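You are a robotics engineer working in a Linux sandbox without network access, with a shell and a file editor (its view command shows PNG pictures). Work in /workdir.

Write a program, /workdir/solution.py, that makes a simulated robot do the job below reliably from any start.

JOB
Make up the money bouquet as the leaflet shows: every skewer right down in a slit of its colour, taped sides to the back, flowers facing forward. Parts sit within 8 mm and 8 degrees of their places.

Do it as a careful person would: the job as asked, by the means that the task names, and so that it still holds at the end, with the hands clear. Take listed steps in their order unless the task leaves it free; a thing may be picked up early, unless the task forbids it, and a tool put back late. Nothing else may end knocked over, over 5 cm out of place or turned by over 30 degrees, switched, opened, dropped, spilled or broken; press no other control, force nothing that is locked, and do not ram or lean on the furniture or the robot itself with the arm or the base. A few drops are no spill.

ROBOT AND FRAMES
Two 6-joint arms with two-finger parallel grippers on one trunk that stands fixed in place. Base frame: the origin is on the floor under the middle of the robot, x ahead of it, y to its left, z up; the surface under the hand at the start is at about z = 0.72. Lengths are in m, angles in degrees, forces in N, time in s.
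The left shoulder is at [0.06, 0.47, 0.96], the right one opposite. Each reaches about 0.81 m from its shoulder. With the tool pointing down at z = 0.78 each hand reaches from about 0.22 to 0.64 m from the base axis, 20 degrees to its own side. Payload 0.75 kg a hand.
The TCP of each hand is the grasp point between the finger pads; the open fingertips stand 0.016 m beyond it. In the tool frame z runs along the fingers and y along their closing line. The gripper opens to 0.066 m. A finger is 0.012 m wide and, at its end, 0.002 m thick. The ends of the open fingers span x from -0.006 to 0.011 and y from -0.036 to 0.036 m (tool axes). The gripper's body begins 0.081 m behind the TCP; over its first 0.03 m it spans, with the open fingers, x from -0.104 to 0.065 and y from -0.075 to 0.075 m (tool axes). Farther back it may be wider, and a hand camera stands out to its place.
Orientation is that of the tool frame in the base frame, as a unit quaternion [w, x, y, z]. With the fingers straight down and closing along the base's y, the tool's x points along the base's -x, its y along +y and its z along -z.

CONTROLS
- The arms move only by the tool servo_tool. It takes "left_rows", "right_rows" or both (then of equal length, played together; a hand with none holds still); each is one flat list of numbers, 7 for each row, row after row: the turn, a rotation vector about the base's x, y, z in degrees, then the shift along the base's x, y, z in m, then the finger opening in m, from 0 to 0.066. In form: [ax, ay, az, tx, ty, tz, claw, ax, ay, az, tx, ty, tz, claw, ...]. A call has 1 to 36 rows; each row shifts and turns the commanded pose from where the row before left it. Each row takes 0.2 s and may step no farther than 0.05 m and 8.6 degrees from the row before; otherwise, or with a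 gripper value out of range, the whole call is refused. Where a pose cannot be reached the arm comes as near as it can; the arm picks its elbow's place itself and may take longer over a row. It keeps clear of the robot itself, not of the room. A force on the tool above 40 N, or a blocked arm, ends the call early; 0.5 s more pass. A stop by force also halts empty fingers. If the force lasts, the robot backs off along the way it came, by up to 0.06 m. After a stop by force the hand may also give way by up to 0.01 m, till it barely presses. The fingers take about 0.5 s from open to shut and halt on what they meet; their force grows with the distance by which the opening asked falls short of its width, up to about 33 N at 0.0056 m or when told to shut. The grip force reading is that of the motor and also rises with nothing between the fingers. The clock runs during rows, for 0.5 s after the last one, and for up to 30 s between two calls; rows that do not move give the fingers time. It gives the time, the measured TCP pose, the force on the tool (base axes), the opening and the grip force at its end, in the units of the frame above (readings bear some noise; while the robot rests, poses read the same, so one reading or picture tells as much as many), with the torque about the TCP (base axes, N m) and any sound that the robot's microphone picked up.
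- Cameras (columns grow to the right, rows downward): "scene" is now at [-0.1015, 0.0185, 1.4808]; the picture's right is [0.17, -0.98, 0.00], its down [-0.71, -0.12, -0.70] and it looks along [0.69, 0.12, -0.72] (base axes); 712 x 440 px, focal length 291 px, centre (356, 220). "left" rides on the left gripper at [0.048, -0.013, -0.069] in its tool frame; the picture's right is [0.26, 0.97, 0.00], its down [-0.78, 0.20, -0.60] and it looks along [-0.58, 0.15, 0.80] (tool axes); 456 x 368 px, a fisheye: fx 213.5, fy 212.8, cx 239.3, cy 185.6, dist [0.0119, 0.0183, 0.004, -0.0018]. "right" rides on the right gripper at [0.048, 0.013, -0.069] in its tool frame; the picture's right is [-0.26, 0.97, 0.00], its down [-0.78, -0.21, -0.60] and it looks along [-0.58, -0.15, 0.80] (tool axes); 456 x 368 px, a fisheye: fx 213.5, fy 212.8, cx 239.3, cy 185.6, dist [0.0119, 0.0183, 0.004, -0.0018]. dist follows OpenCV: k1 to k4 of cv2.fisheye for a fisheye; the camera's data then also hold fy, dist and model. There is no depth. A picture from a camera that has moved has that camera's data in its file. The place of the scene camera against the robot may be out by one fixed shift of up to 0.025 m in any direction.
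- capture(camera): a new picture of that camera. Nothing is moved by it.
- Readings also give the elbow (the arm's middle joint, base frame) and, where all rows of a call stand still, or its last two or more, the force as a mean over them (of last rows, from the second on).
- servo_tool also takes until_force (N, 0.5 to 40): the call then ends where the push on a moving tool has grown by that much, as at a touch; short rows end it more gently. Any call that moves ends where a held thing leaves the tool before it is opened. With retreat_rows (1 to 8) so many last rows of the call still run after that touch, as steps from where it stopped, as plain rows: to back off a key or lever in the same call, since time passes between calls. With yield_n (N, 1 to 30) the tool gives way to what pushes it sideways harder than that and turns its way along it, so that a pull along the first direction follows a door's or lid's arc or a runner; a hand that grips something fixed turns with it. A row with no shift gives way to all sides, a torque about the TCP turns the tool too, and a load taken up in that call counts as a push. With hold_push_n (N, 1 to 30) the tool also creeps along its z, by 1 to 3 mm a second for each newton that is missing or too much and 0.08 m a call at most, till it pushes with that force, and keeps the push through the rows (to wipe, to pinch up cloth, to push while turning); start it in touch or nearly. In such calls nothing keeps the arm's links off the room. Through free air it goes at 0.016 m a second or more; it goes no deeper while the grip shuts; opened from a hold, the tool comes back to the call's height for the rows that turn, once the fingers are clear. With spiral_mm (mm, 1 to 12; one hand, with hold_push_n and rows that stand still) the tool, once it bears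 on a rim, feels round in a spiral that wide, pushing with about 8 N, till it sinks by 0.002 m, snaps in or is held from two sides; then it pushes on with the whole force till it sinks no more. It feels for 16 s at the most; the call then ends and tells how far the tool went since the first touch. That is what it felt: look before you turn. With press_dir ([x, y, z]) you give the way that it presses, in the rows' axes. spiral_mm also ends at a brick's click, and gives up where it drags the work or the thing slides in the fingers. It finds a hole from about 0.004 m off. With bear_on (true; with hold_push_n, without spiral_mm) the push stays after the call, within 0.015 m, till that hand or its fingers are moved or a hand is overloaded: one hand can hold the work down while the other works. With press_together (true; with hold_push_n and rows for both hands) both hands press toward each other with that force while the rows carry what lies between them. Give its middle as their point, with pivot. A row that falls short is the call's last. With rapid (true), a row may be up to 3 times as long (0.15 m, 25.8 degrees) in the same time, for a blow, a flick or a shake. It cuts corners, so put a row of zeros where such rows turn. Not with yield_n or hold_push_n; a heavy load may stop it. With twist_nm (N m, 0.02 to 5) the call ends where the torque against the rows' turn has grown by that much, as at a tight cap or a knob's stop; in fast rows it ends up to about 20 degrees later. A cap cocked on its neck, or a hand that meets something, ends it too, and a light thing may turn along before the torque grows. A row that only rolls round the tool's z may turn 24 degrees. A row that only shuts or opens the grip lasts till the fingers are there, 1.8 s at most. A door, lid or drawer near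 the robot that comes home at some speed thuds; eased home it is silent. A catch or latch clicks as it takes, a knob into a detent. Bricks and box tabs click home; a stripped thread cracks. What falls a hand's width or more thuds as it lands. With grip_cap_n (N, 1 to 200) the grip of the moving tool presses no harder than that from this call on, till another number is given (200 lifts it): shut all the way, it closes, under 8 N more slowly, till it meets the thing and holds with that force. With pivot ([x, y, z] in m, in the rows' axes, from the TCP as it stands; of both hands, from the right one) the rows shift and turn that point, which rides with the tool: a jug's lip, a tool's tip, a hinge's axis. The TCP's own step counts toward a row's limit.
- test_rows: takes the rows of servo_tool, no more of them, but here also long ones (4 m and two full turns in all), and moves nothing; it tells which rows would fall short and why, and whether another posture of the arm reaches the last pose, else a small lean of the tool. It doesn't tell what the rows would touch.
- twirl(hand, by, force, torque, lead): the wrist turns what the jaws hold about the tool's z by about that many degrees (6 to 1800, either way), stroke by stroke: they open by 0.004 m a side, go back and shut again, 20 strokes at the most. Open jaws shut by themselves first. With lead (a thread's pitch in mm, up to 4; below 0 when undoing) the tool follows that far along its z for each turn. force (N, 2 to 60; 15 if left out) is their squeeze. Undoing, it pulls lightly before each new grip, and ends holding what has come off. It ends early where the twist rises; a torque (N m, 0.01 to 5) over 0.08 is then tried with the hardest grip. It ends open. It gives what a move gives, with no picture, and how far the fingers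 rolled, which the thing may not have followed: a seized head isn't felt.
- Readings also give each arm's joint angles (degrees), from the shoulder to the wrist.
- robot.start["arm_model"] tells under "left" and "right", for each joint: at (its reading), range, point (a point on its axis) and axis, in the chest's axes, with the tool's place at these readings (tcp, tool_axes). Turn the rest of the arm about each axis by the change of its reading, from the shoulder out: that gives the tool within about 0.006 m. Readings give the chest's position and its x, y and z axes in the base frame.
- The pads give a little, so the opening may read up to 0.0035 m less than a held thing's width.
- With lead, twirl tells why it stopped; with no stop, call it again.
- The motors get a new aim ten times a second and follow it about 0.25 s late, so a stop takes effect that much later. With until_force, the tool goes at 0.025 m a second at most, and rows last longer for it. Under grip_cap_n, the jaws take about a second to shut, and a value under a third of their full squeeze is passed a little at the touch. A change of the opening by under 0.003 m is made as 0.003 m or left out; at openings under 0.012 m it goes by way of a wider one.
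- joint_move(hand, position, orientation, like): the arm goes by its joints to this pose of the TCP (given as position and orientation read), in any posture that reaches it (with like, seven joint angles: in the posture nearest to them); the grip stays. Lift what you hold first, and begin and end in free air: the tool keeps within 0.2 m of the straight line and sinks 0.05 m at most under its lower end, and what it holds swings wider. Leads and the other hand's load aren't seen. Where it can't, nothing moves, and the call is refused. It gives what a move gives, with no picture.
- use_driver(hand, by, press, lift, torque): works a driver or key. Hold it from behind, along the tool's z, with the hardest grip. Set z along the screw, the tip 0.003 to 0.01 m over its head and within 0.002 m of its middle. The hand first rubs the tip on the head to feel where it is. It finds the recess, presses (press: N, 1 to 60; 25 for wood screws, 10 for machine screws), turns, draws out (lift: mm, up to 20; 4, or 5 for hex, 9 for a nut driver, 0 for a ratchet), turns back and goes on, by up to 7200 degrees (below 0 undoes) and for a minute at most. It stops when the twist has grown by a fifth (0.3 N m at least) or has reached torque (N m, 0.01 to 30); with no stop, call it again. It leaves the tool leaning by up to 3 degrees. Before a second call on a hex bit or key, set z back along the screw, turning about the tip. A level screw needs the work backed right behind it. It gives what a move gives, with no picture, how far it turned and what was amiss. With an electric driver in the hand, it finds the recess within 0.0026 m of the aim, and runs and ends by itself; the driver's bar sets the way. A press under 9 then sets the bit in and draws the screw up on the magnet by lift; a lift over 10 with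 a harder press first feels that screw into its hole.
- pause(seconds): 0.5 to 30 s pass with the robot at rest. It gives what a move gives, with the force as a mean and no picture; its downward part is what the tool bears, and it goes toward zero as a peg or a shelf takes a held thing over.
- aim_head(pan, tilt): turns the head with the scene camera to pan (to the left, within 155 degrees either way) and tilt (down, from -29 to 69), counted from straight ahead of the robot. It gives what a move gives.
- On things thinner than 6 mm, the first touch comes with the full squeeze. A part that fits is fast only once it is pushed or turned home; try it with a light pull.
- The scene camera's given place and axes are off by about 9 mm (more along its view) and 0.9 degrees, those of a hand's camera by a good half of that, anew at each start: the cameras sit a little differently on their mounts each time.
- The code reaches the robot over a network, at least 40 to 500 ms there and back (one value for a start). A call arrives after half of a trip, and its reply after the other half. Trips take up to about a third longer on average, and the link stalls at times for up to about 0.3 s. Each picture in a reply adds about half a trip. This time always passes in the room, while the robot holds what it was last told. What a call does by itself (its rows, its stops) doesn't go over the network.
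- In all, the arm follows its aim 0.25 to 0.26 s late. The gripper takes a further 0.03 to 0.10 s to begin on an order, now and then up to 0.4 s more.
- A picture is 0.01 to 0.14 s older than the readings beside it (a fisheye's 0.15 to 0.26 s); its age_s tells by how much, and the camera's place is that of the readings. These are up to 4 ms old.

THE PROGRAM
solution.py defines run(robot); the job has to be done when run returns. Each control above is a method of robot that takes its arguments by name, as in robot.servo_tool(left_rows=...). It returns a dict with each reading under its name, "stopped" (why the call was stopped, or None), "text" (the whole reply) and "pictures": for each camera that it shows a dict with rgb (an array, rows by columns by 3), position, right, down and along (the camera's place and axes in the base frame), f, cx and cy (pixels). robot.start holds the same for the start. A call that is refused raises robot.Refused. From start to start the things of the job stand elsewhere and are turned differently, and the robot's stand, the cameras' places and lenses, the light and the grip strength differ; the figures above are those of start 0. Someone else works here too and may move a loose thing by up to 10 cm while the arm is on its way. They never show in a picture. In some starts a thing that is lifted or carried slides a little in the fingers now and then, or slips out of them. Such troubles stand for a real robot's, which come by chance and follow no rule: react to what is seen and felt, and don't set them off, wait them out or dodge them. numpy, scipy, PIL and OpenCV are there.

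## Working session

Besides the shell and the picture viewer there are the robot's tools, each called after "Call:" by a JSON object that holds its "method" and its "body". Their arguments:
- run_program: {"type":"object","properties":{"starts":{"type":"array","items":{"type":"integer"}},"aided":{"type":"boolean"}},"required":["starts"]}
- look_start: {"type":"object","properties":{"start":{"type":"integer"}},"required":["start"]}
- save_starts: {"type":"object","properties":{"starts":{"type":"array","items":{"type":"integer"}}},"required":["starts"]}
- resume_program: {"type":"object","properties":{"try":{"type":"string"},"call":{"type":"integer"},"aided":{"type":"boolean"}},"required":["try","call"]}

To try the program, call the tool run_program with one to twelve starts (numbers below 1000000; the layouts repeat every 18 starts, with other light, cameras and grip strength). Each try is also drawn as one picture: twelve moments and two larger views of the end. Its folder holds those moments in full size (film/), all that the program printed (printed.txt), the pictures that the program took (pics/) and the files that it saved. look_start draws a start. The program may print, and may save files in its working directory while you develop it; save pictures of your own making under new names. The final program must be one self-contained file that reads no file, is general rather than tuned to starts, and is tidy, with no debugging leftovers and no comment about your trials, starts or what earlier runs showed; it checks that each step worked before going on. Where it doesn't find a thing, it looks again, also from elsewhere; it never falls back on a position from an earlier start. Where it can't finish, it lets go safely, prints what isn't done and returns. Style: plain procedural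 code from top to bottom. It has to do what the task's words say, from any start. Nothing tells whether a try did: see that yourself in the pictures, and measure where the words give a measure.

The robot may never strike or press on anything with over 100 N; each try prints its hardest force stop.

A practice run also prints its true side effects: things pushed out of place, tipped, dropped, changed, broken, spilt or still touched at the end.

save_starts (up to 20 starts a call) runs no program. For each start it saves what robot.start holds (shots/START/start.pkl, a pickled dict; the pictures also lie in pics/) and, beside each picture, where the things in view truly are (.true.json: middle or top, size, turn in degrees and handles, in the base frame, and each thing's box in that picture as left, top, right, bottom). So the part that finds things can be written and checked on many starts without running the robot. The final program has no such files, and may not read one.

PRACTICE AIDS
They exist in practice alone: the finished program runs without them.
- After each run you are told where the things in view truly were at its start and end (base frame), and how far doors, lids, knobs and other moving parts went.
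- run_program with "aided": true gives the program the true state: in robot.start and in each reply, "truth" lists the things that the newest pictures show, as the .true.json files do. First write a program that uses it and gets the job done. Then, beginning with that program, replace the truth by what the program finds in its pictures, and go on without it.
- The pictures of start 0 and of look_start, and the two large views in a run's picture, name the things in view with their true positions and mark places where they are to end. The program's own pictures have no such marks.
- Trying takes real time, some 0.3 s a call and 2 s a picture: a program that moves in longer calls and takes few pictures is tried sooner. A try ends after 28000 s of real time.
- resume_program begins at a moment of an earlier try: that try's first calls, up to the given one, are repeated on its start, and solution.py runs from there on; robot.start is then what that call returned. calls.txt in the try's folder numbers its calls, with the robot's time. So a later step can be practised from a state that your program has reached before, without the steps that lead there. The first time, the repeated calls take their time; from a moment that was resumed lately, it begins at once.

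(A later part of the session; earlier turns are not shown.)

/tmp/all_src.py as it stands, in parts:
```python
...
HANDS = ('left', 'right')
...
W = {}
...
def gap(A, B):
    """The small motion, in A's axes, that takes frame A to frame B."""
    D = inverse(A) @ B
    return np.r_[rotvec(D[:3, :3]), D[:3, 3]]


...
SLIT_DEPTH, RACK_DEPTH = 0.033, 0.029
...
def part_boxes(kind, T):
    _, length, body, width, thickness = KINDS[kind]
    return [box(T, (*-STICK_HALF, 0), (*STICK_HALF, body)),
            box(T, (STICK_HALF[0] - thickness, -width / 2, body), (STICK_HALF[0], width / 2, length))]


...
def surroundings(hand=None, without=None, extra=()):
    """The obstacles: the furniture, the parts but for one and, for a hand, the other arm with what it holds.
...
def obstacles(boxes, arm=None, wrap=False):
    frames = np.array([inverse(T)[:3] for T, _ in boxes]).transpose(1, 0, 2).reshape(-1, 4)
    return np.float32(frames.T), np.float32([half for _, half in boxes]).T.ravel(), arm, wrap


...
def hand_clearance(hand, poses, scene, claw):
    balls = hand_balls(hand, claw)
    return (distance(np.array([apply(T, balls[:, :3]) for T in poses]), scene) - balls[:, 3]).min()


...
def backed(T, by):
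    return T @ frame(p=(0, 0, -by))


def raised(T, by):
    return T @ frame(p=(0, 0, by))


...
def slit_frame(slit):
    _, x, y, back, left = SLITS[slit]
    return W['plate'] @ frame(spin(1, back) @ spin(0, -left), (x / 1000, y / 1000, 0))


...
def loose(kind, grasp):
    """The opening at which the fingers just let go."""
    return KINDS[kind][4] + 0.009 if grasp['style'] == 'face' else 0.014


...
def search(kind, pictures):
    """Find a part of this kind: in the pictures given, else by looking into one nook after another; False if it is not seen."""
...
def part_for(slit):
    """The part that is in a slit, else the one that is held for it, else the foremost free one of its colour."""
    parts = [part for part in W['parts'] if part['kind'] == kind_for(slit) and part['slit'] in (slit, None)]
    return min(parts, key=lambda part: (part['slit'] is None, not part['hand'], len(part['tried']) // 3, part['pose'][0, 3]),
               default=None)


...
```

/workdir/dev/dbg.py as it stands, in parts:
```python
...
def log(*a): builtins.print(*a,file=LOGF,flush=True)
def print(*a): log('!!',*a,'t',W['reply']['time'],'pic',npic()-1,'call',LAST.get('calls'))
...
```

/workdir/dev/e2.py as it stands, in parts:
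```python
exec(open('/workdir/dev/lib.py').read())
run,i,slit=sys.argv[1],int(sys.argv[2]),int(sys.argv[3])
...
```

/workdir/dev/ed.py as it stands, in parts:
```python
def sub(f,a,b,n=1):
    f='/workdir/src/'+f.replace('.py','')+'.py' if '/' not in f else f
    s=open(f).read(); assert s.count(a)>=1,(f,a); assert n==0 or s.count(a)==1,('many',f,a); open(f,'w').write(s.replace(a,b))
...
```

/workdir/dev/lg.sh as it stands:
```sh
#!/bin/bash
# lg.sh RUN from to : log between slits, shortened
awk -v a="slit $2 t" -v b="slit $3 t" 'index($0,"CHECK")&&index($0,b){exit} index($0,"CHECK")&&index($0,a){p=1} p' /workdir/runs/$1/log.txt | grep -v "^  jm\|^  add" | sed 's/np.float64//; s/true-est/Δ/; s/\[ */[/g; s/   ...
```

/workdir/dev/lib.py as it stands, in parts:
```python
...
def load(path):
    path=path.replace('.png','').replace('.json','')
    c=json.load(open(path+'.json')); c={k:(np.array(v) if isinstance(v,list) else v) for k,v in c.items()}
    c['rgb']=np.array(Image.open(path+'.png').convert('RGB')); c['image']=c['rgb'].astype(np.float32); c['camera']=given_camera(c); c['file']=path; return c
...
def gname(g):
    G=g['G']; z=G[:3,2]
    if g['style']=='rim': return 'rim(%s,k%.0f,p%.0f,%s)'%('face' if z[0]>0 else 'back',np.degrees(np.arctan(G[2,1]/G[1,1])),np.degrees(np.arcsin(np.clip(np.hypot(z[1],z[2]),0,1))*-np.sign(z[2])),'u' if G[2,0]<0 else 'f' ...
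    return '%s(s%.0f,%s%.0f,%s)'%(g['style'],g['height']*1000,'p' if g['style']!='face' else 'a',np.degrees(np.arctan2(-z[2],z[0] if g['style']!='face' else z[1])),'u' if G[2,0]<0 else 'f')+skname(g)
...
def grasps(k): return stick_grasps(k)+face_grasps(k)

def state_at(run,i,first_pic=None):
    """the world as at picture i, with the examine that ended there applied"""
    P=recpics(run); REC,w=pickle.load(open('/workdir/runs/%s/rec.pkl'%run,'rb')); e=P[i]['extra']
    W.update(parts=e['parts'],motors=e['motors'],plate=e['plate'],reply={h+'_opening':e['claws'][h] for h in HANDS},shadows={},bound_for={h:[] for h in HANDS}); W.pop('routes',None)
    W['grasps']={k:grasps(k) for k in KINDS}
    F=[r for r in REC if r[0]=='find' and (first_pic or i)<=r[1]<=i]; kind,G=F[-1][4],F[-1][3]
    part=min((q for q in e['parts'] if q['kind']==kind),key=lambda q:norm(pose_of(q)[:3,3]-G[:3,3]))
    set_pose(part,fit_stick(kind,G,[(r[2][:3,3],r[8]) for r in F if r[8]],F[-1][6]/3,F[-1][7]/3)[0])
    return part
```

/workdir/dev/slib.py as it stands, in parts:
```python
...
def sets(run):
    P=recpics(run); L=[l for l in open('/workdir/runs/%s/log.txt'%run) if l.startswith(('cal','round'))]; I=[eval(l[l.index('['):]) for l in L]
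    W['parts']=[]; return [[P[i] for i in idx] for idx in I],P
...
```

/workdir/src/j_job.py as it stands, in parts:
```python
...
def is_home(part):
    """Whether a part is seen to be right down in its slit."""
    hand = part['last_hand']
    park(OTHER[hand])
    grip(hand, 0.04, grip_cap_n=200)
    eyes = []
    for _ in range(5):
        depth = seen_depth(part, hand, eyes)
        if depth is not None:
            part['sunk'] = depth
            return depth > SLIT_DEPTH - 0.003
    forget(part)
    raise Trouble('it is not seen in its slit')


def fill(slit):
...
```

```bash
cd /workdir && cat > dev/e3.py <<'EOF'
exec(open('/workdir/dev/lib.py').read())
import re
for run in sys.argv[2:]:
  slit=int(sys.argv[1])
  REC,w=pickle.load(open('/workdir/runs/%s/rec.pkl'%run,'rb'))
  L=open('/workdir/runs/%s/log.txt'%run).read(); m=re.search(r'CHECK (\d+) slit %d '%slit,L)
  if not m: continue
  st=[r for r in REC if r[0]=='check' and r[1]==int(m.group(1))][0][2]; W.update(st); W['reply']={h+'_opening':0.04 for h in HANDS}
  part=part_for(slit); S=slit_frame(slit)
  if part is None: continue
  scene=surroundings(without=part); out=[]
  for hand in HANDS:
    for g in grasps(part['kind']):
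      G,claw=g['G'],loose(part['kind'],g); low=raised(S,-0.02)@G; P=[low, backed(low, 0.012), backed(low, 0.025)]
      hc=hand_clearance(hand,P,scene,claw); out.append((hc,hand,g,P,claw))
  out.sort(key=lambda o:-o[0]); print(run,list(W['shadows']))
  for hc,hand,g,P,claw in out[:3]+[o for o in out if o[2]['style']!='face'][:2]:
      near=min((hand_clearance(hand,P,obstacles(part_boxes(p['kind'],p['pose'])),claw),p['kind']) for p in W['parts'] if p is not part)
      print('  ',hand,gname(g),'%.1f'%(hc*1000),'%.1f %s'%(near[0]*1000,near[1]))
  print('  ',[(p['kind'],(gap(slit_frame(p['slit']),p['pose'])*np.repeat([57.3,1000],3)).round(1)) for p in W['parts'] if p['slit'] in ((6,9) if slit==10 else (7,8))])
EOF
export OPENBLAS_NUM_THREADS=1; python3 dev/e3.py 10 039_start63 039_start66 039_start64 039_start65; grep -h "PUT" runs/039_start6[4589]/log.txt | tail -4; grep -h "PICK red" runs/03[69]_start*/log.txt | grep -v None | sed 's/.*> //' | sort | uniq -c
```

```text
039_start63 []
   left face(s100,a120,u) 2.9 2.9 crackers
   right face(s100,a120,u) 2.9 2.9 crackers
   left face(s100,a30,f) 2.0 2.0 crackers
   left front(s48,p20,u) -4.4 0.2 greeting
   right front(s48,p20,u) -4.4 0.2 greeting
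   [('crackers', array([ -4.5,  -0.7,  -0. ,   0.5,  -3.4, -31.5])), ('greeting', array([ -0.7,  -0. ,   0. ,   0. ,  -1.1, -34.3]))]
039_start66 []
   left face(s100,a120,u) 3.3 3.3 crackers
   right face(s100,a120,u) 3.3 3.3 crackers
   left face(s100,a120,f) 2.2 2.2 crackers
   left front(s48,p20,u) -4.4 0.1 greeting
   right front(s48,p20,u) -4.4 0.1 greeting
   [('crackers', array([ -4.2,  -0.7,  -0. ,   0.5,  -3.2, -31.9])), ('greeting', array([ -0. ,  -0. ,  -0. ,  -0. ,   0.8, -32.9]))]
039_start64 []
   left face(s100,a120,f) 7.8 7.8 crackers
   left face(s100,a120,u) 7.8 7.8 crackers
   right face(s100,a120,f) 7.8 7.8 crackers
   left front(s48,p20,u) -4.4 -0.4 greeting
   right front(s48,p20,u) -4.4 -0.4 greeting
   [('crackers', array([ -0.8,   0.1,  -0. ,  -0. ,  -0.1, -32.6])), ('greeting', array([ -2. ,  -0.4,   0. ,   0.4,  -1.9, -33. ]))]
039_start65 []
   left face(s100,a120,f) 8.2 8.2 crackers
   left face(s100,a120,u) 8.2 8.2 crackers
   right face(s100,a120,f) 8.2 8.2 crackers
   left front(s48,p20,u) -4.4 -0.8 greeting
   right front(s48,p20,u) -4.4 -0.8 greeting
   [('crackers', array([ -0.5,   0.1,   0. ,  -0. ,  -0.1, -32.5])), ('greeting', array([ -0.9,  -0.3,  -0. ,   0.1,  -0.4, -34.1]))]
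 PUT r face(s125,a90,u) call 933
 PUT r front(s57,p35,u) call 998
 PUT l face(s100,a120,f) call 1086
 PUT r face(s100,a75,u) call 1185
     23 face(s100,a120,f)')
      2 face(s100,a120,u)')
```

```bash
cd /workdir && cat src/g_stick.py
```

```text
# ---------------------------------------------------------------- measuring a skewer

def chroma(pic, colours):
    """Red over green and green over blue, as logarithms, with the camera's colour cast taken out."""
    whites = W['whites'].get(pic['name'])
    level = np.log(colours / (np.median(whites, 0) if whites else 1) + 8)
    return level[..., 0] - level[..., 1], level[..., 1] - level[..., 2]


def like_stick(pic, colours, kind):
    """How much colours are like a bamboo skewer's, or a daisy's stem's (0 to 1)."""
    a, b = chroma(pic, colours)
    if 'daisy' in kind:
        return np.exp(-((a + 0.24) / 0.17) ** 2 - ((b - 0.58) / 0.3) ** 2)
    return np.exp(-((a - 0.21) / 0.17) ** 2 - ((b - a - 0.32) / 0.2) ** 2)


def ridge(like, half, flank):
    """By how much a stripe of this half width (in columns) stands out from both its flanks."""
    u = np.arange(-int(half + flank) - 1, int(half + flank) + 2)
    inner = np.clip(half + 0.5 - abs(u), 0, 1)
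    outer = np.clip(half + flank + 0.5 - abs(u), 0, 1) - inner
    mean = [ndimage.correlate1d(like, w / w.sum(), axis=-1, mode='nearest') for w in (inner, outer * (u < 0), outer * (u > 0))]
    return mean[0] - np.maximum(mean[1], mean[2])


def stick_end(like, s, near, reach, sign):
    """Where, within reach of near, the stick's colour begins (sign 1) or ends (-1) along the line; None if unclear."""
    inside, outside = [np.mean([np.roll(like, -way * k) for k in range(1, count)], 0) for way, count in ((sign, 14), (-sign, 8))]
    step = np.where(abs(s - near) < reach, inside - outside, 0)
    best = step.argmax()
    return s[best] if step[best] > 0.3 and outside[best] < 0.4 * inside[best] else None


def other_sticks(T):
    """Points along the skewers of all parts but the one at pose T."""
    lines = [apply(pose_of(part), np.arange(part['sunk'], KINDS[part['kind']][2] + 0.035, 0.001)[:, None] * UP)
             for part in W['parts'] if norm(pose_of(part)[:3, 3] - T[:3, 3]) > 0.014]
    return np.vstack(lines + [(0, 0, -10)])


def find_stick(pic, T, kind, span, reach, swing):
    """Find a skewer near where pose T puts it, up to reach aside and swing (radians) askew.

    span is the stretch of it that may be in view. Gives rays to two points of its middle line and, if that is
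    seen, to its point; or None if it is not found.
    """
    eye, cell, middle = pic['camera'][:3, 3], 0.0003, np.mean(span)
    across = unit(np.cross(T[:3, 2], apply(T, (0, 0, middle)) - eye))
    s, u = np.arange(-reach - 0.01, span[1] + 0.01, 0.0006), np.arange(-1, 1, cell)
    u = u[abs(u) < reach + swing * np.ptp(span) / 2 + 0.007]

    def point(s, u):
        return T[:3, 3] + np.multiply.outer(s, T[:3, 2]) + np.multiply.outer(u, across)

    pixel = norm(point(middle, 0) - eye) / pic['f']
    half = max(abs(across @ T[:3, :2]) @ STICK_HALF, pixel)
    pixels = project(pic, point(*np.meshgrid(s, u, indexing='ij')))
    colours = sample(pic['image'], pixels)
    like = like_stick(pic, colours, kind)
    if half < 2 * pixel:
        # A thin stick is blurred with what is behind it, and in shade it is little more than a dark, warm line.
        behind = ndimage.gaussian_filter1d(colours, 1.5 * pixel / cell, axis=1)
        crisp = ndimage.gaussian_filter1d(np.maximum(2.2 * colours - 1.2 * behind, 0), 2, axis=0)
        red, green, blue = np.log((crisp + 30) / (behind + 30)).transpose(2, 0, 1)
        line = np.clip((red - blue) / 0.12, 0, 1) * np.clip(-green / 0.3, 0, 1)
        like = np.maximum.reduce([like, like_stick(pic, crisp, kind), 0.5 * line])
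    # Where fingers hide it or other skewers stand behind it, neither its line nor its point can be told.
    normal, others = np.cross(across, T[:3, 2]), other_sticks(T) - eye
    depth = (others @ normal) / ((T[:3, 3] - eye) @ normal)
    others = (others / np.maximum(depth, 0.01)[:, None] + eye - T[:3, 3]) @ np.c_[T[:3, 2], across]
    apart = cKDTree(others).query(np.stack(np.meshgrid(s, u, indexing='ij'), -1), distance_upper_bound=0.012)[0]
    apart = np.float32(np.minimum(apart, 0.012)) * sample(pic['open'], pixels)
    stripes = np.float32(np.maximum(ridge(like, half / cell, max(0.002, 2 * pixel) / cell), 0) * (apart > 0.002))
    rows, best = (s > span[0]) & (s < span[1]), (0, 0, 0)
    for slope in np.arange(-swing, swing + 1e-9, 0.005):
        columns = np.arange(len(u)) + (slope * (s[rows] - middle) / cell)[:, None]
        score = sample(stripes, np.stack(np.broadcast_arrays(columns, np.flatnonzero(rows)[:, None]), -1)).mean(0)
        score *= (abs(u) < reach) * (1 - 0.3 * (u / reach) ** 2) * (1 - 0.2 * (slope / swing) ** 2)
        best = max(best, (score.max(), u[score.argmax()], slope))
    line = best[1] + best[2] * (s - middle)
    path = np.stack([(line - u[0]) / cell, np.arange(len(s))], -1)
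    strength = sample(stripes, path) * rows
    if (strength > 0.15).sum() * 0.0006 < min(0.008 + reach, 0.016, 0.5 * np.ptp(span)):
        return None
    marks = list(np.interp((0.12, 0.88), np.cumsum(strength) / strength.sum(), s))
    end = stick_end(sample(np.float32(like), path), s, 0, reach + 0.002, 1)
    if end is not None and span[0] < 0.01 and sample(apart, path)[abs(s - end) < 0.005].min() > 2 * half:
        marks.append(end)
    return [unit(point(at, np.interp(at, s, line)) - eye) for at in marks]


def laid_flat(kind, T):
    """The pose nearest to T in which a part lies flat on the table."""
    x, z, half = UP * np.sign(T[2, 0]), unit(T[:3, 2] * (1, 1, 0)), KINDS[kind][2] / 2
    height = W['plate'][2, 3] - TABLE_DROP + (KINDS[kind][4] - STICK_HALF[0] if x[2] > 0 else STICK_HALF[0])
    return frame(np.c_[x, np.cross(z, x), z], np.r_[apply(T, UP * half)[:2], height] - half * z)


def lies_flat(kind, T):
    return abs(T[2, 2]) < 0.03 and abs(T[2, 3] - laid_flat(kind, T)[2, 3]) < 0.004


def fit_stick(kind, T, sightings, shift, swing):
    """The pose near T that agrees best with sightings (eye, rays), its uncertainty across and along, the rays that fit."""
    pivot, doubt = frame(p=(0, 0, KINDS[kind][2] / 2)), np.repeat([swing, shift], [2, 3])
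    seen = [(eye, way, k == 2) for eye, ways in sightings for k, way in enumerate(ways)]
    if lies_flat(kind, T):
        doubt[1:3] = 0.01, 0.0015

    def posed(x):
        return T @ pivot @ nudge([x[0], x[1], 0, *x[2:]]) @ inverse(pivot)

    def misfit(x):
        P, misses = inverse(posed(x)), list(x / doubt)
        for eye, way, is_point in seen:
            eye, way = apply(P, eye), P[:3, :3] @ way
            flat, error = norm(way[:2]), 0.0002 + 0.0015 * norm(eye - pivot[:3, 3])
            if is_point:
                misses.append((eye[2] - way[2] * (eye[:2] @ way[:2]) / flat ** 2 - 0.0008) * flat / 1.5 / error)
            else:
                misses.append((eye[0] * way[1] - eye[1] * way[0]) / flat / error)
        return np.array(misses)

    while True:
        fit = least_squares(misfit, np.zeros(5), x_scale=[0.02, 0.02, 0.001, 0.001, 0.001], loss='soft_l1', f_scale=1.5)
        if abs(fit.fun[5:]).max(initial=0) < 3.5:
            break
        del seen[abs(fit.fun[5:]).argmax()]
    spread = np.linalg.inv(fit.jac.T @ fit.jac + 1e-6 * np.eye(5))
    return posed(fit.x), np.sqrt(np.linalg.eigvalsh(spread[2:4, 2:4])[-1]), np.sqrt(spread[4, 4]), seen


def bare_span(part):
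    """The stretch of a part's skewer that is neither in a slit nor behind the body."""
    return part['sunk'] + 0.005, KINDS[part['kind']][2] - (0.02 if 'daisy' in part['kind'] else 0.002)


def stick_targets(part):
    low, high = bare_span(part)
    return apply(pose_of(part), [(0, 0, s) for s in np.linspace(low - 0.003, min(high, low + 0.05), 6)])


def view_stick(part, hand, earlier, by_plate):
    """Take a picture of a part's skewer, from another side than the earlier ones (places of the eye)."""
    T, targets = pose_of(part), stick_targets(part)
    centre, others = targets[1], other_sticks(T)[::5]
    sides = [unit(np.cross(T[:3, 2], eye - centre)) for eye in earlier]

    def rate(q, eye):
        way = unit(eye - centre)
        side, backdrop = np.cross(T[:3, 2], way), norm(np.cross(others - centre, way)).min()
        return (0.8 * effort(hand, q) + 6 * norm(eye - centre) + 3 * max(0.7 - side @ side, 0) + max(0.6 - 60 * backdrop, 0)
                + 2.5 * max([(unit(side) @ other) ** 2 for other in sides], default=0) + 4 * by_plate * max(0.45 - way[2], 0))

    sight = surroundings(hand, without=part, extra=part_boxes(part['kind'], T)[1:])
    targets = np.vstack([targets, targets[:2]] + [plate_targets()[1::2]] * by_plate)
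    return look(hand, targets, around(centre, 0.11, 0.26), rate, sight)


def end_on(part, hand):
    """Whether a hand's camera looks along a part's skewer."""
    way = apply(inverse(pose_of(part)) @ tool(hand), camera_in_tool(hand)[:3, 3]) - UP * 0.04
    return norm(unit(way)[:2]) < 0.3


def in_view(part, hand):
    """Whether a hand's camera, as it stands, has a good view of a part's skewer."""
    targets = stick_targets(part)
    sight = surroundings(hand, without=part, extra=part_boxes(part['kind'], pose_of(part))[1:])
    return (norm(targets[0] - tool(hand)[:3, 3]) < 0.22 and not end_on(part, hand)
            and in_sight(hand, joints(hand), targets, sight).mean() > 0.6)


def placed_by_head(pictures, kind, T):
    """A daisy's pose, slid along its stem to where its head is seen."""
    head = apply(T, [(-0.007, y, z) for y in (-0.015, 0, 0.015) for z in (0.082, 0.1, 0.118)])
    begins = [body_begins(pic, kind, T) for pic in pictures if in_frame(pic, head).mean() > 0.8]
    return raised(T, np.median([begin - KINDS[kind][2] for begin in begins if begin] or [0]))


def examine(part, hand, shift, swing, by_plate=False, fine=0.001):
    """Measure a part's pose with a hand's camera, and the holder's if it helps; False if it is not where expected."""
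    guess, kind, holder = pose_of(part), part['kind'], part['hand']
    pictures, eyes, sightings, hits, missed = [], [], [], 0, 0
    point_hidden = part['sunk'] or holder and part['grasp']['height'] < 0.03
    for name in [holder] * bool(holder and not end_on(part, holder)) + [hand] * bool(in_view(part, hand)) + [None] * 4:
        pic = picture(name) if name else view_stick(part, hand, eyes, by_plate)
        if pic is None:
            break
        if by_plate:
            set_by_plate(pic)
        ways = find_stick(pic, guess, kind, bare_span(part), 3 * shift, 3 * swing)
        if ways or pic['name'] == hand:
            eyes.append(pic['camera'][:3, 3])
        if pic['name'] == hand:
            hits, missed = hits + bool(ways), missed + (not ways)
        if ways:
            pictures.append(pic)
            sightings.append((pic['camera'][:3, 3], ways))
            T, across, along, fitting = fit_stick(kind, guess, sightings, shift, swing)
            # A point that is seen far from where it was expected has to be seen twice.
            points = sum(is_point for _, _, is_point in fitting)
            placed = along < 0.0021 and (points > 1 or abs(gap(guess, T)[5]) < 0.0045)
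            if hits and across < fine and (placed or point_hidden):
                missed = 0
                break
        if missed > 2:
            break
    if not hits or hits < missed:
        return False
    set_pose(part, placed_by_head(pictures, kind, T) if 'daisy' in kind and not placed else T)
    return True


def glance(part, hand):
    """Correct a part's pose by one picture from where a hand stands; False if the skewer is not where expected."""
    pic, T = picture(hand), pose_of(part)
    ways = find_stick(pic, T, part['kind'], bare_span(part), 0.006, 0.06)
    if ways:
        set_pose(part, fit_stick(part['kind'], T, [(pic['camera'][:3, 3], ways)], 0.0015, 0.025)[0])
    return bool(ways)


def body_begins(pic, kind, T):
    """Where along the skewer, seen from the front, the body begins; None if that is not seen."""
    body, thickness = KINDS[kind][2], KINDS[kind][4]
    s = np.arange(body - 0.045, body + 0.065, 0.0006)
    if 'daisy' in kind:
        head = apply(T, np.stack(np.broadcast_arrays(-thickness / 2, np.linspace(-0.016, 0.016, 9), s[:, None]), -1))
        like = like_tint(pic, sample(pic['image'], project(pic, head)), TINTS[kind]).mean(1)
        like = ndimage.uniform_filter1d(np.minimum(like, like.max() / 2), 68)
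        return s[like > 0.97 * like.max()].mean() - 0.02 if like.max() > 0.05 else None
    line = apply(T, np.stack(np.broadcast_arrays(-STICK_HALF[0], np.array([-0.001, 0, 0.001]), s[:, None]), -1))
    like = like_stick(pic, sample(pic['image'], project(pic, line)), kind).mean(1)
    for at in s[(s > body - 0.03) & (s < body + 0.025)][::4]:
        end = stick_end(like, s, at, 0.0035, -1)
        if end is not None and abs(end - at) < 0.0025:
            eye = apply(inverse(T), pic['camera'][:3, 3])
            return end - (eye[2] - end) / eye[0] * (thickness / 2 - 2 * STICK_HALF[0])
    return None


def depth_in(pic, part):
    """How deep a picture from the front shows a part to stand in its slit; None if it does not show it there."""
    kind, S = part['kind'], slit_frame(part['slit'])
    set_by_plate(pic)
    T = raised(S, -part['sunk'])
    ways = find_stick(pic, T, kind, bare_span(part), 0.005, 0.12)
    if not ways:
        return None
    T = fit_stick(kind, T, [(pic['camera'][:3, 3], ways)], 0.003, 0.05)[0]
    begin = body_begins(pic, kind, T)
    if begin is None:
        return None
    T = raised(T, begin - KINDS[kind][2])
    if not runs_into(part['slit'], T) or body_match(kind, T, [pic]) < 0.06:
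        return None
    part['pose'] = T
    return -apply(inverse(S), T[:3, 3])[2]


def runs_into(slit, T):
    """Whether a skewer at pose T is in line with a slit."""
    T = inverse(slit_frame(slit)) @ T
    return (abs(T[:2, 3] - T[:2, 2] * T[2, 3] / T[2, 2]) < (0.004, 0.0045)).all() and T[2, 2] > np.cos(np.radians(9))


def seen_depth(part, hand, earlier):
    """Look from the front, away from earlier places of the eye, how deep a part stands in its slit."""
    kind, T = part['kind'], part['pose']
    body, tinted = KINDS[kind][2], TINTS[kind][4]
    targets = apply(T, [(-KINDS[kind][4] * (s > body), 0, s)
                        for s in (body - 0.018, body - 0.01, body - 0.003, body + 0.004, tinted + 0.01, tinted + 0.03)])

    def rate(q, eye):
        way = unit(eye - targets[2]) @ T[:3, :3]
        return (0.8 * effort(hand, q) + 6 * norm(eye - targets[2]) + 3 * (1 + way[0]) + 4 * (way[2] - 0.1) ** 2
                + sum(max(1 - norm(eye - other) / 0.06, 0) for other in earlier))

    eyes = targets[2] + unit(RANDOM.normal(size=(350, 3)) * 0.4 - T[:3, 0]) * RANDOM.uniform(0.12, 0.24, (350, 1))
    pic = look(hand, np.vstack([targets, targets, plate_targets()[1::2]]), eyes, rate, surroundings(hand, without=part))
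    if pic is None:
        return None
    earlier.append(pic['camera'][:3, 3])
    return depth_in(pic, part)


def set_by_plate(pic):
    """Take a camera's pose from the plate in its picture, where that is well seen."""
    sighting = sight_plate(pic)
    if sighting:
        pic['camera'] = W['plate'] @ sighting[0]
    return sighting


def set_pose(part, T):
    if part['hand']:
        part['hold'] = inverse(tool(part['hand'])) @ T
    part['pose'] = T
```

```bash
cd /workdir && cat dev/ed.py && python3 - <<'EOF'
exec(open('/workdir/dev/ed.py').read())
sub('j_job',"""        if depth is not None:
            part['sunk'] = depth
            return depth > SLIT_DEPTH - 0.003
""","""        if depth is not None:
            part['sunk'] = depth
            if depth < SLIT_DEPTH - 0.003:
                return False
            part['pose'] = raised(slit_frame(part['slit']), -SLIT_DEPTH)
            return True
""")
EOF
bash dev/lg.sh 039_start78 7 8 170 | sed -n 18,75p
```

```text
def sub(f,a,b,n=1):
    f='/workdir/src/'+f.replace('.py','')+'.py' if '/' not in f else f
    s=open(f).read(); assert s.count(a)>=1,(f,a); assert n==0 or s.count(a)==1,('many',f,a); open(f,'w').write(s.replace(a,b))
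def cut(f,a,b,new):
    f='/workdir/src/'+f.replace('.py','')+'.py' if '/' not in f else f
    s=open(f).read(); i=s.index(a); j=s.index(b,i) if b else len(s); open(f,'w').write(s[:i]+new+s[j:])
 mv l t 2060.8 to [275.2 -164.2 772.9] err [2.3 -3.7 -1.9] [-0.5 -0.1 0.1] F [-0.7, -1.6, -1.5] w 0.0221 STOP
!! purple slit: the fingers closed on nothing t 2060.8 pic 119 call 831
 examine r True pic 120-121 rot [0.6 1.2] tip [-7.5 11.2 1.3] sd 0.5 0.5 33 Δ [1.8 3.4 1.2] tilt 86/86 yaw 85
 PICK sweet ('right', 4.5, 'tips(s63,p-180,f<-15,0>) > edge(s18,p-40,u) > front(s58,p30,u)')
 glance r True pic 122 rot [-0.1 0.4] tip [-1.3 0.6 0.7] sd 1.4 1.3 3 Δ [1.1 4.4 1.4] tilt 86/86 yaw 85
 grip r 0.0053 33.4
 PASS r tips(s63,p-180,f) > edge(s18,p-40,u) call 859
 examine l True pic 123-124 rot [-2.7 -7. ] tip [9.5 -3.9 1.3] sd 0.9 0.6 23 Δ [1.5 1.7 3.9] tilt 89/91 yaw -119
!! purple slit: the grasp is out of reach t 2152.3 pic 124 call 868
 PASS r tips(s63,p-173,f) > edge(s18,p-40,u) call 868
 examine l True pic 125-126 rot [-1.4 0.1] tip [-1.3 -1.9 0.8] sd 0.8 0.7 23 Δ [6.3 -1.2 2.6] tilt 112/116 yaw -79
 grip l 0.0016 32.8
 PASS l edge(s18,p-40,u) > front(s58,p30,u) call 890
 examine r True pic 127-128 rot [0.6 -0. ] tip [-8. -0.1 -0. ] sd 0.3 5.0 22 Δ [1.2 -5.3 -7.3] tilt 66/67 yaw -45
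 grip r 0.0018 33.1
 PUT r front(s58,p30,u) call 919
 examine l True pic 129-131 rot [-0. -0.5] tip [3.3 -1.7 5. ] sd 0.7 0.6 233 Δ [6.5 -4. -2.1] tilt 22/22 yaw 0
 examine l True pic 132-137 132x rot [-0.2 -0.1] tip [0.3 0.5 0.7] sd 1.5 0.7 33333 Δ [6.2 -4.7 -3. ] tilt 21/21 yaw 0
 enter False [0.4 -0.3 9.9] [0.8 -1.5 7.3] [1.6 -1.5 4.5] [-0.3 1.6 3.1] [-0.3 1.7 3.1] [-0.4 2.7 3. ] [1.1 3. 4. ] [0.6 1.6 3.4] [0.5 -0.9 2.6] [1.5 -3. 1.5] [1.2 -3.3 0
 slide to 16: 7 15 aside [-2.4 -4.6]
 examine l True pic 138-140 rot [0.3 1.1] tip [-2.2 2.5 0.7] sd 0.6 0.6 233 Δ [7.9 -5.8 -4.2] tilt 21/22 yaw 1
 enter False [-1.9 2.7 10.2] [-1.2 0.6 6.8] [-0.7 0.1 3.5] [0. -0.3 1.7] [0.1 0. -1.3] [0.4 0.8 -2.7] [2.6 1.3 -2.9] call 991
 slide to 16: 9 16 aside [-2. 0.5]
 examine l True pic 141-146 141x rot [-0.7 1.9] tip [-1.2 -1.2 -0.2] sd 1.3 0.6 33333 Δ [7.8 -6.5 -4.1] tilt 21/20 yaw 1
 enter False [-1.4 -1.1 8.2] [-0.1 2.9 6.4] [0.4 3.6 4.7] [-0.1 3.2 3.3] [-0.6 2.1 2.7] [-0.3 0.7 2.7] [-0.1 -1.4 -0.1] [0.1 -1.8 -1.7] [0.1 -1.6 -2.7] [1.6 -0.9 -3.2] ca
 slide to 16: 9 16 aside [1.1 -1.1]
 examine l True pic 147-152 147x rot [0.2 0.1] tip [-0.5 -0.1 0.1] sd 1.3 0.7 33333 Δ [8.7 -6. -4.3] tilt 22/21 yaw 0
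 enter False [-0.9 -0.8 8.1] [-0.3 0.8 5.2] [-0.1 0.6 3.5] [-0.2 -0.9 -0.1] [0.4 -0.4 0. ] [0.3 -0.4 -3.1] [2.2 -0.3 -3.2] call 1054
 slide to 16: 12 17 aside [1.7 5.4]
 examine l True pic 153-158 153x rot [-0. 3.4] tip [-2.2 -1. 0.9] sd 0.9 0.6 33333 Δ [8.5 -4.9 -4.8] tilt 22/21 yaw 1
 enter False [-2.8 -2.1 8.9] [-1.3 -1.1 5.4] [-0.7 0.6 4. ] [0.2 0.1 2. ] [1.1 -0.1 0.4] [1.6 -0.9 -2.1] [2.9 -0.8 -2.5] call 1084
 slide to 16: 14 17 aside [2.3 7.1]
!! purple slit: the slit is out of reach t 2569.8 pic 158 call 1086
 PASS r front(s58,p24,u) > face(s152,a165,u) call 1086
 examine l True pic 159-160 rot [0.2 4.5] tip [-2.4 0.9 -5.7] sd 0.4 0.6 33 Δ [13.2 -0.5 -1.2] tilt 8/7 yaw 38
 grip l 0.0053 17.1
 PASS l face(s152,a166,u) > front(s63,p25,u) call 1110
 examine r True pic 161-163 rot [1.6 -1.2] tip [-4.8 1.6 0.2] sd 0.3 0.5 233 Δ [14.9 5.4 -1.2] tilt 20/21 yaw 65
 grip r 0.0018 32.7
 PUT r front(s63,p25,u) call 1138
REFUSED joint_move it found no way there; nothing moved
 step_aside r call 1139
 examine l True pic 164-166 rot [3.7 2.1] tip [-0.6 -0.2 1.8] sd 1.0 0.5 233 Δ [6. 0.8 -1.5] tilt 21/26 yaw 0
 examine l True pic 167-172 rot [-0.3 0.2] tip [0.9 -0.6 1. ] sd 0.9 0.5 233333 Δ [4.6 0.5 -2. ] tilt 17/21 yaw -1
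 enter False [1.9 -0.6 10.9] [0.3 -0.8 7.9] [0.2 0.3 5.3] [0.1 -1. 3.3] [-0.2 -0.2 0.5] [-0. -1.2 -2.2] [1.2 -0.2 -2.2] [3. -0. -2.2] call 1177
 slide to 16: 7 13 14 aside [-2.8 5.1]
 examine l True pic 173-175 rot [-0.3 1.1] tip [-3.8 3.7 0.6] sd 0.7 0.8 233 Δ [8.1 -2.6 -4. ] tilt 17/21 yaw 0
 enter False [-4.6 2.7 9.3] [-2.2 1. 6.2] [-0.9 0.2 3.4] [-0.8 0.2 3.3] [0.2 1.3 2.2] [0.7 1.2 2.3] [1.2 1.1 2. ] [2.6 0.9 2. ] call 1195
 slide to 16: 17 aside [2.7 2.9]
 examine l True pic 176-181 rot [-0.6 2.4] tip [-0.8 -2.2 0.2] sd 0.9 0.6 233333 Δ [6.5 -1.1 -3.7] tilt 18/21 yaw -1
 enter False [-0.7 -2.8 8.8] [-0.1 -0.3 5.3] [0.1 -0.3 3.5] [0.1 -0.4 0.5] [-0.4 0.5 -1.7] [1.4 1.3 -1.8] [3.6 1.2 -2. ] call 1227
 slide to 16: 13 18 aside [2.4 7.4]
 examine l True pic 182-187 rot [-0.4 3.7] tip [-3.8 -0.6 0.3] sd 0.8 0.5 233333 Δ [6.2 -1.5 -4. ] tilt 19/22 yaw 1
 enter False [-5. -0.9 8.8] [-1.3 -5.9 6.1] [-0.5 -2.3 2.7] [-0.1 -1.3 3. ] [0.4 -0.8 2.8] [0.7 -0.1 2.5] [1.9 0.4 1.1] [0.7 -0.3 -1.8] [1.8 -0. -1.8] [5.1 0.2 -2.2] call
 slide to 16: 9 15 aside [0.1 6.9]
 examine l True pic 188-193 rot [-0.6 5. ] tip [-4.3 -0.2 1.4] sd 0.9 0.5 233333 Δ [6.7 -2. -6. ] tilt 20/21 yaw 1
 enter False [-3.7 -0.9 9.6] [-0.4 -3.4 7.4] [0.8 0. 4.6] [1.2 -0.4 2.6] [1.2 -0.5 2.6] [1. -0.5 2.7] [1.8 -0.5 2.4] [1.1 0.4 2.6] [1.2 -0.3 0.2] [1.7 -0.6 -0.5] [2.4 -0.
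 slide to 16: 8 12 12 aside [-4. 6.6]
```

```bash
cd /workdir && for s in 66 68 70; do grep -B5 -A3 "has moved in the fingers" runs/039_start$s/log.txt | grep -v "^  jm" | sed 's/true-est/Δ/; s/\[ */[/g; s/  */ /g' | cut -c1-170; echo; done; sed -n '/^def find_in_hand/,/^def /p' src/h_find.py
```

```text
 PUT l front(s82,p20,u) call 380
 examine r False pic 62-62 rot [-0.6 -0. ] tip [0. -0.6 0. ] sd 5.0 5.0 2 Δ [3.1 -1.2 -1.7] tilt 19/19 yaw -94
 examine r True pic 67-69 rot [0. -1.4] tip [-0.7 -0.2 18.1] sd 1.1 0.7 233 Δ [4.5 -0.1 -5. ] tilt 19/20 yaw -94
 find_in_hand True Δ [4.5 -0.1 -5. ] tilt 19/20 yaw -94
!! pink slit: it has moved in the fingers t 879.7 pic 69 call 406
 PUT l front(s82,p19,u) call 406
 examine r True pic 70-73 rot [-0.7 -5.3] tip [8.9 -0.4 -2.7] sd 0.5 1.4 2223 Δ [7.3 -1.8 -2.4] tilt 18/16 yaw -94
 examine r True pic 74-76 rot [0.3 0.9] tip [-0.2 0.5 0.2] sd 0.6 1.0 233 Δ [4.7 -0.5 -3.3] tilt 22/20 yaw -94
--
 examine r False pic 123-123 rot [-0.8 -0.1] tip [0. -0.5 0. ] sd 5.0 5.0 2 Δ [0.9 -1. -1.7] tilt 22/22 yaw -87
 examine r False pic 128-131 129x 130x 131x rot [1.9 0.1] tip [-0.2 3.3 0.1] sd 7.0 7.0 2 Δ [2.6 -7.2 15. ] tilt 22/35 yaw -90
 find_in_hand False Δ [2.6 -7.2 15. ] tilt 22/35 yaw -90
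 examine r True pic 136-140 138x 139x rot [-0.5 5.9] tip [-4.7 0.1 0.2] sd 0.8 7.0 222 Δ [-4.2 -0.9 -2.4] tilt 22/22 yaw -90
 find_in_hand True Δ [-4.2 -0.9 -2.4] tilt 22/22 yaw -90
!! purple slit: it has moved in the fingers t 1853.4 pic 140 call 891
 PUT l front(s68,p18,u) call 891
 examine r True pic 141-142 rot [0.2 -2.5] tip [1.2 -0.6 2.7] sd 0.9 1.7 23 Δ [-0.5 0.9 -4.6] tilt 22/22 yaw -90

 step_aside l call 398
 step_aside l call 399
 step_aside l call 400
 examine l True pic 75-77 rot [1.3 0.5] tip [-1.5 0.5 15.7] sd 1.6 0.7 333 Δ [-6.5 3.7 0.4] tilt 21/24 yaw -87
 find_in_hand True Δ [-6.5 3.7 0.4] tilt 21/24 yaw -87
!! pink slit: it has moved in the fingers t 887.4 pic 77 call 410
 PUT r front(s44,p25,u) call 410
 examine l True pic 78-79 rot [0.2 -3.8] tip [2.5 0.8 0.2] sd 0.7 0.7 33 Δ [-1. 3. -2.3] tilt 19/17 yaw -87
 examine l True pic 80-81 rot [-0. -0.] tip [-0.9 -0. 0.2] sd 0.8 0.7 33 Δ [-0.3 2.3 -2.4] tilt 20/19 yaw -86

 examine r False pic 159-161 159x 160x 161x Δ [-10.6 4.1 -16.3] tilt 28/40 yaw -89
 slide to 25: 19 23 23 aside [-2.8 4.4]
 examine r False pic 162-165 162x 164x 165x rot [-1.6 7.3] tip [-16.4 -3.6 1.2] sd 5.7 5.0 2 Δ [-5.9 3.9 -17.5] tilt 25/39 yaw -89
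 examine r True pic 170-174 170x 172x 173x rot [-6.1 -3.7] tip [-13.9 -26.6 23.6] sd 3.0 2.4 23 Δ [11.8 0.8 -11.4] tilt 25/21 yaw -89
 find_in_hand True Δ [11.8 0.8 -11.4] tilt 25/21 yaw -89
!! red slit: it has moved in the fingers t 2533.8 pic 174 call 1140
 PASS l face(s100,a151,f) > edge(s18,p-160,u) call 1140
 examine r True pic 175-179 175x 177x 178x rot [-18.8 20.8] tip [-14.7 -15.8 -7.8] sd 0.9 0.8 33 Δ [2.8 -0.4 0. ] tilt 53/55 yaw 149
!! red slit: the grasp is out of reach t 2584.1 pic 179 call 1157

def find_in_hand(part):
    """Look for a held part that may have swung or slid in the fingers; False if it is not there."""
    hand, pinch = part['hand'], frame(p=(0, 0, 0.007))
    pictures = [picture(hand)] + views_of(apply(tool(hand), pinch[:3, 3]), OTHER[hand], 3, 0.22, 0.34, 0.05, part)
    holds = [pinch @ frame(spin(1, angle)) @ inverse(pinch) @ raised(part['hold'], slide)
             for angle in range(-180, 180, 2) for slide in (0, -0.015, 0.015)]
    poses = tool(hand) @ np.array(holds)
    score = stick_match(pictures, part['kind'], poses)
    best = max(np.argsort(-score)[:40], key=lambda i: score[i] * body_match(part['kind'], poses[i], pictures, True) ** 0.25)
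    part['hold'] = holds[best]
    return score[best] > 0.04 and examine(part, OTHER[hand], 0.007, 0.05)
```

```bash
cd /workdir && cat src/f_look.py; for r in 036 039; do echo $r step_aside: $(for f in runs/${r}_start*/log.txt; do grep -c step_aside $f; done); done
```

```text
# ---------------------------------------------------------------- looking

def around(centre, near, far, count=350):
    """Places for a camera round a point, mostly above it."""
    ways = unit(RANDOM.normal(size=(count, 3)) + (-0.4, 0, 0.5))
    return centre + ways * RANDOM.uniform(near, far, (count, 1))


def in_sight(hand, q, targets, scene):
    """Which of the targets the hand's camera sees at posture q."""
    camera = forward(hand, q) @ camera_in_tool(hand)
    ways, far = unit(targets - camera[:3, 3]), norm(targets - camera[:3, 3])
    steps = np.minimum(np.arange(0.022, far.max(), 0.006), far[:, None] - 0.012)
    line = camera[:3, 3] + ways[:, None] * steps[..., None]
    fingers = hand_balls(hand, W['reply'][hand + '_opening'])[:42]
    own = cdist(line[:, :20].reshape(-1, 3), apply(forward(hand, q), fingers[:, :3])) - fingers[:, 3]
    return ((distance(line, scene).min(1) > 0.003) & (own.reshape(len(line), -1).min(1) > 0.001)
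            & (ways @ camera[:3, 2] > 0.7))


def viewpoints(hand, targets, eyes, rate, sight, room=0.02):
    """Postures, best first, from which the hand's camera sees the targets; rate(q, eye) gives their cost."""
    centre, mount, options = targets.mean(0), camera_in_tool(hand)[:3, 3], []
    for eye in np.repeat(eyes, 3, 0):
        x, y, z = unit(centre - eye)
        R = aimed(np.degrees(np.arctan2(y, x)), -np.degrees(np.arcsin(z)), RANDOM.uniform(-180, 180))
        R = R @ spin(1, RANDOM.uniform(-5, 20))
        for bend in (1, -1):
            q = posture(hand, frame(R, eye - R @ mount), bend)
            if q is not None:
                options.append((rate(q, eye) + strain(hand, q), q))
    options, scene, seen = sorted(options, key=first), surroundings(hand), []
    for cost, q in options:
        if len(seen) >= 12 or seen and cost > min(seen, key=first)[0]:
            break
        if clearance(hand, q, scene, W['reply'][hand + '_opening'])[0] > room:
            share = in_sight(hand, q, targets, sight).mean()
            if share > 0.45:
                seen.append((cost + 3 * (1 - share), q))
    return [q for _, q in sorted(seen, key=first)]


def look(hand, targets, eyes, rate, sight=None, room=0.02):
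    """Go to a good viewpoint and take a picture; None if there is none."""
    for q in viewpoints(hand, targets, eyes, rate, sight or surroundings(hand), room)[:2]:
        try:
            travel(hand, q)
        except Trouble:
            continue
        play(hand, [])
        return picture(hand)
    return None


def effort(hand, q):
    return norm((q - joints(hand)) * JOINT_REACH)


def park(hand):
    """Take a hand out of the other's way."""
    place = np.array([0.3, 0.46 * SIDE[hand], 1.13])
    if norm(tool(hand)[:3, 3] - place) > 0.06:
        options = [posture(hand, frame(aimed(-heading * SIDE[hand], pitch, roll), place), bend) for heading, pitch, roll, bend
                   in product((-30, 0, 30, 60), (0, 30, 60), range(-180, 180, 45), (1, -1))]
        travel(hand, min((q for q in options if q is not None), key=lambda q: effort(hand, q) + strain(hand, q)))


def plate_targets():
    return apply(W['plate'], [(x, y, 0.004) for x in (-0.025, 0, 0.03) for y in (-0.04, 0, 0.04)])


def sight_plate(pic, reach=0.0):
    """Measure a hand camera's pose against the plate, searching within reach first; None if it is not seen well."""
    plate, doubt, reaches = W['plate'], (0.01, 0.002), (4, 3, 2, 1.5)
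    if reach:
        quality, plate = match_plate(pic, plate, reach)
        if quality < 0.4:
            return None
        doubt, reaches = (0.1, 0.02), (8, 6, 4, 3, 2, 1.5, 1.5)
    camera, information, count = fit_plate(pic, inverse(plate) @ pic['camera'], doubt, reaches)
    return (camera, information, count) if count > (60 if reach else 30) else None


def learn_from(pic, sighting):
    note_view(pic['name'], pic['motors'], *sighting[:2])
    spots = [(0.016, y, 0) for y in (-0.02, 0, 0.02)] + [(x, y, 0) for x in (-0.012, 0) for y in (-0.018, 0.018)]
    white = np.median(sample(pic['image'], project(pic, spots, sighting[0])), 0)
    if white.max() < 245:
        W['whites'][pic['name']].append(white / white.mean())


def find_plate():
    """A first guess of the plate's place, from the head's camera."""
    for pan, tilt in ((0, 48), (-25, 45), (25, 45), (0, 30)):
        take_reply(W['robot'].aim_head(pan=pan, tilt=tilt))
        play('left', [], rest=2)
        quality, plate = match_plate(picture('scene'), frame(p=(0.5, 0, PLATE_HEIGHT)), 0.35, 0.002, (1,), range(-20, 21, 5))
        if quality > 0.6:
            return plate
    raise Trouble('the wrapped foot is not in sight')


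def unexplored(height):
    """Boxes for the table's sides, as long as it is not known what stands there."""
    return [box(W['plate'], (-0.25, -1, -0.1), (0.3, 1, height))] + [
        box(W['plate'], (-0.22, y, -0.1), (0.3, y + 0.8, 0.18)) for y in (-0.97, 0.17)]


def learn_the_arms():
    """View the plate from many postures, first from safely high, and calibrate the arms on it; gives the pictures."""
    pictures = []
    for height, near, far, wanted in ((0.24, 0.3, 0.42, 2), (-0.01, 0.13, 0.3, 10)):
        for hand in HANDS:
            park(OTHER[hand])
            for _ in range(2 * wanted):
                W['unexplored'] = []
                sight, W['unexplored'] = surroundings(hand), unexplored(height)
                done = np.array([joints(hand)] + [motors for h, motors, _, _ in W['views'] if h == hand])
                if len(done) > wanted:
                    break
                eyes = around(W['plate'][:3, 3], near, far)
                pic = look(hand, plate_targets(), eyes[unit(eyes - W['plate'][:3, 3])[:, 2] > 0.5],
                           lambda q, eye: 3 * norm(eye - W['plate'][:3, 3]) - 0.4 * norm((done - q) * (2, 2, 2, 1, 1, 1)).min(),
                           sight, 0.03)
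                sighting = pic and sight_plate(pic, 0.12 if len(done) < 3 else 0.04)
                if sighting:
                    learn_from(pic, sighting)
                    calibrate()
                    pictures.append(pic)
    if min(sum(view[0] == hand for view in W['views']) for hand in HANDS) < 4:
        raise Trouble('the plate could not be seen well enough')
    return pictures


SURVEY_EYES = [(-0.2, 0.02, 0.08), (-0.15, 0.1, 0.08), (-0.1, 0.05, 0.14), (-0.25, 0.14, 0.16), (-0.22, 0.33, 0.3),
               (-0.14, 0.46, 0.28), (-0.02, 0.46, 0.28), (0.09, 0.44, 0.28)]


def survey_pictures():
    """Pictures of both sides of the table, from the front, from between the racks and from above."""
    pictures, zones = [], W['unexplored']
    for hand in HANDS[::-1]:
        park(OTHER[hand])
        side = np.array([1, SIDE[hand], 1])
        targets = apply(W['plate'], [side * (x, 0.26, z) for x in (-0.14, -0.05, 0.05) for z in (-0.03, 0.05)])
        for wish in apply(W['plate'], side * SURVEY_EYES):
            W['unexplored'] = []
            sight, W['unexplored'] = surroundings(hand), zones
            pictures.append(look(hand, targets, wish + RANDOM.normal(size=(300, 3)) * 0.05,
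                                 lambda q, eye: 10 * norm(eye - wish) + 0.3 * effort(hand, q), sight))
    return [pic for pic in pictures if pic]
036 step_aside: 1 17 9 3 9 7 12 8 1 2 3 0
039 step_aside: 16 24 8 1 0 1 12 5 0 1 8 1
```

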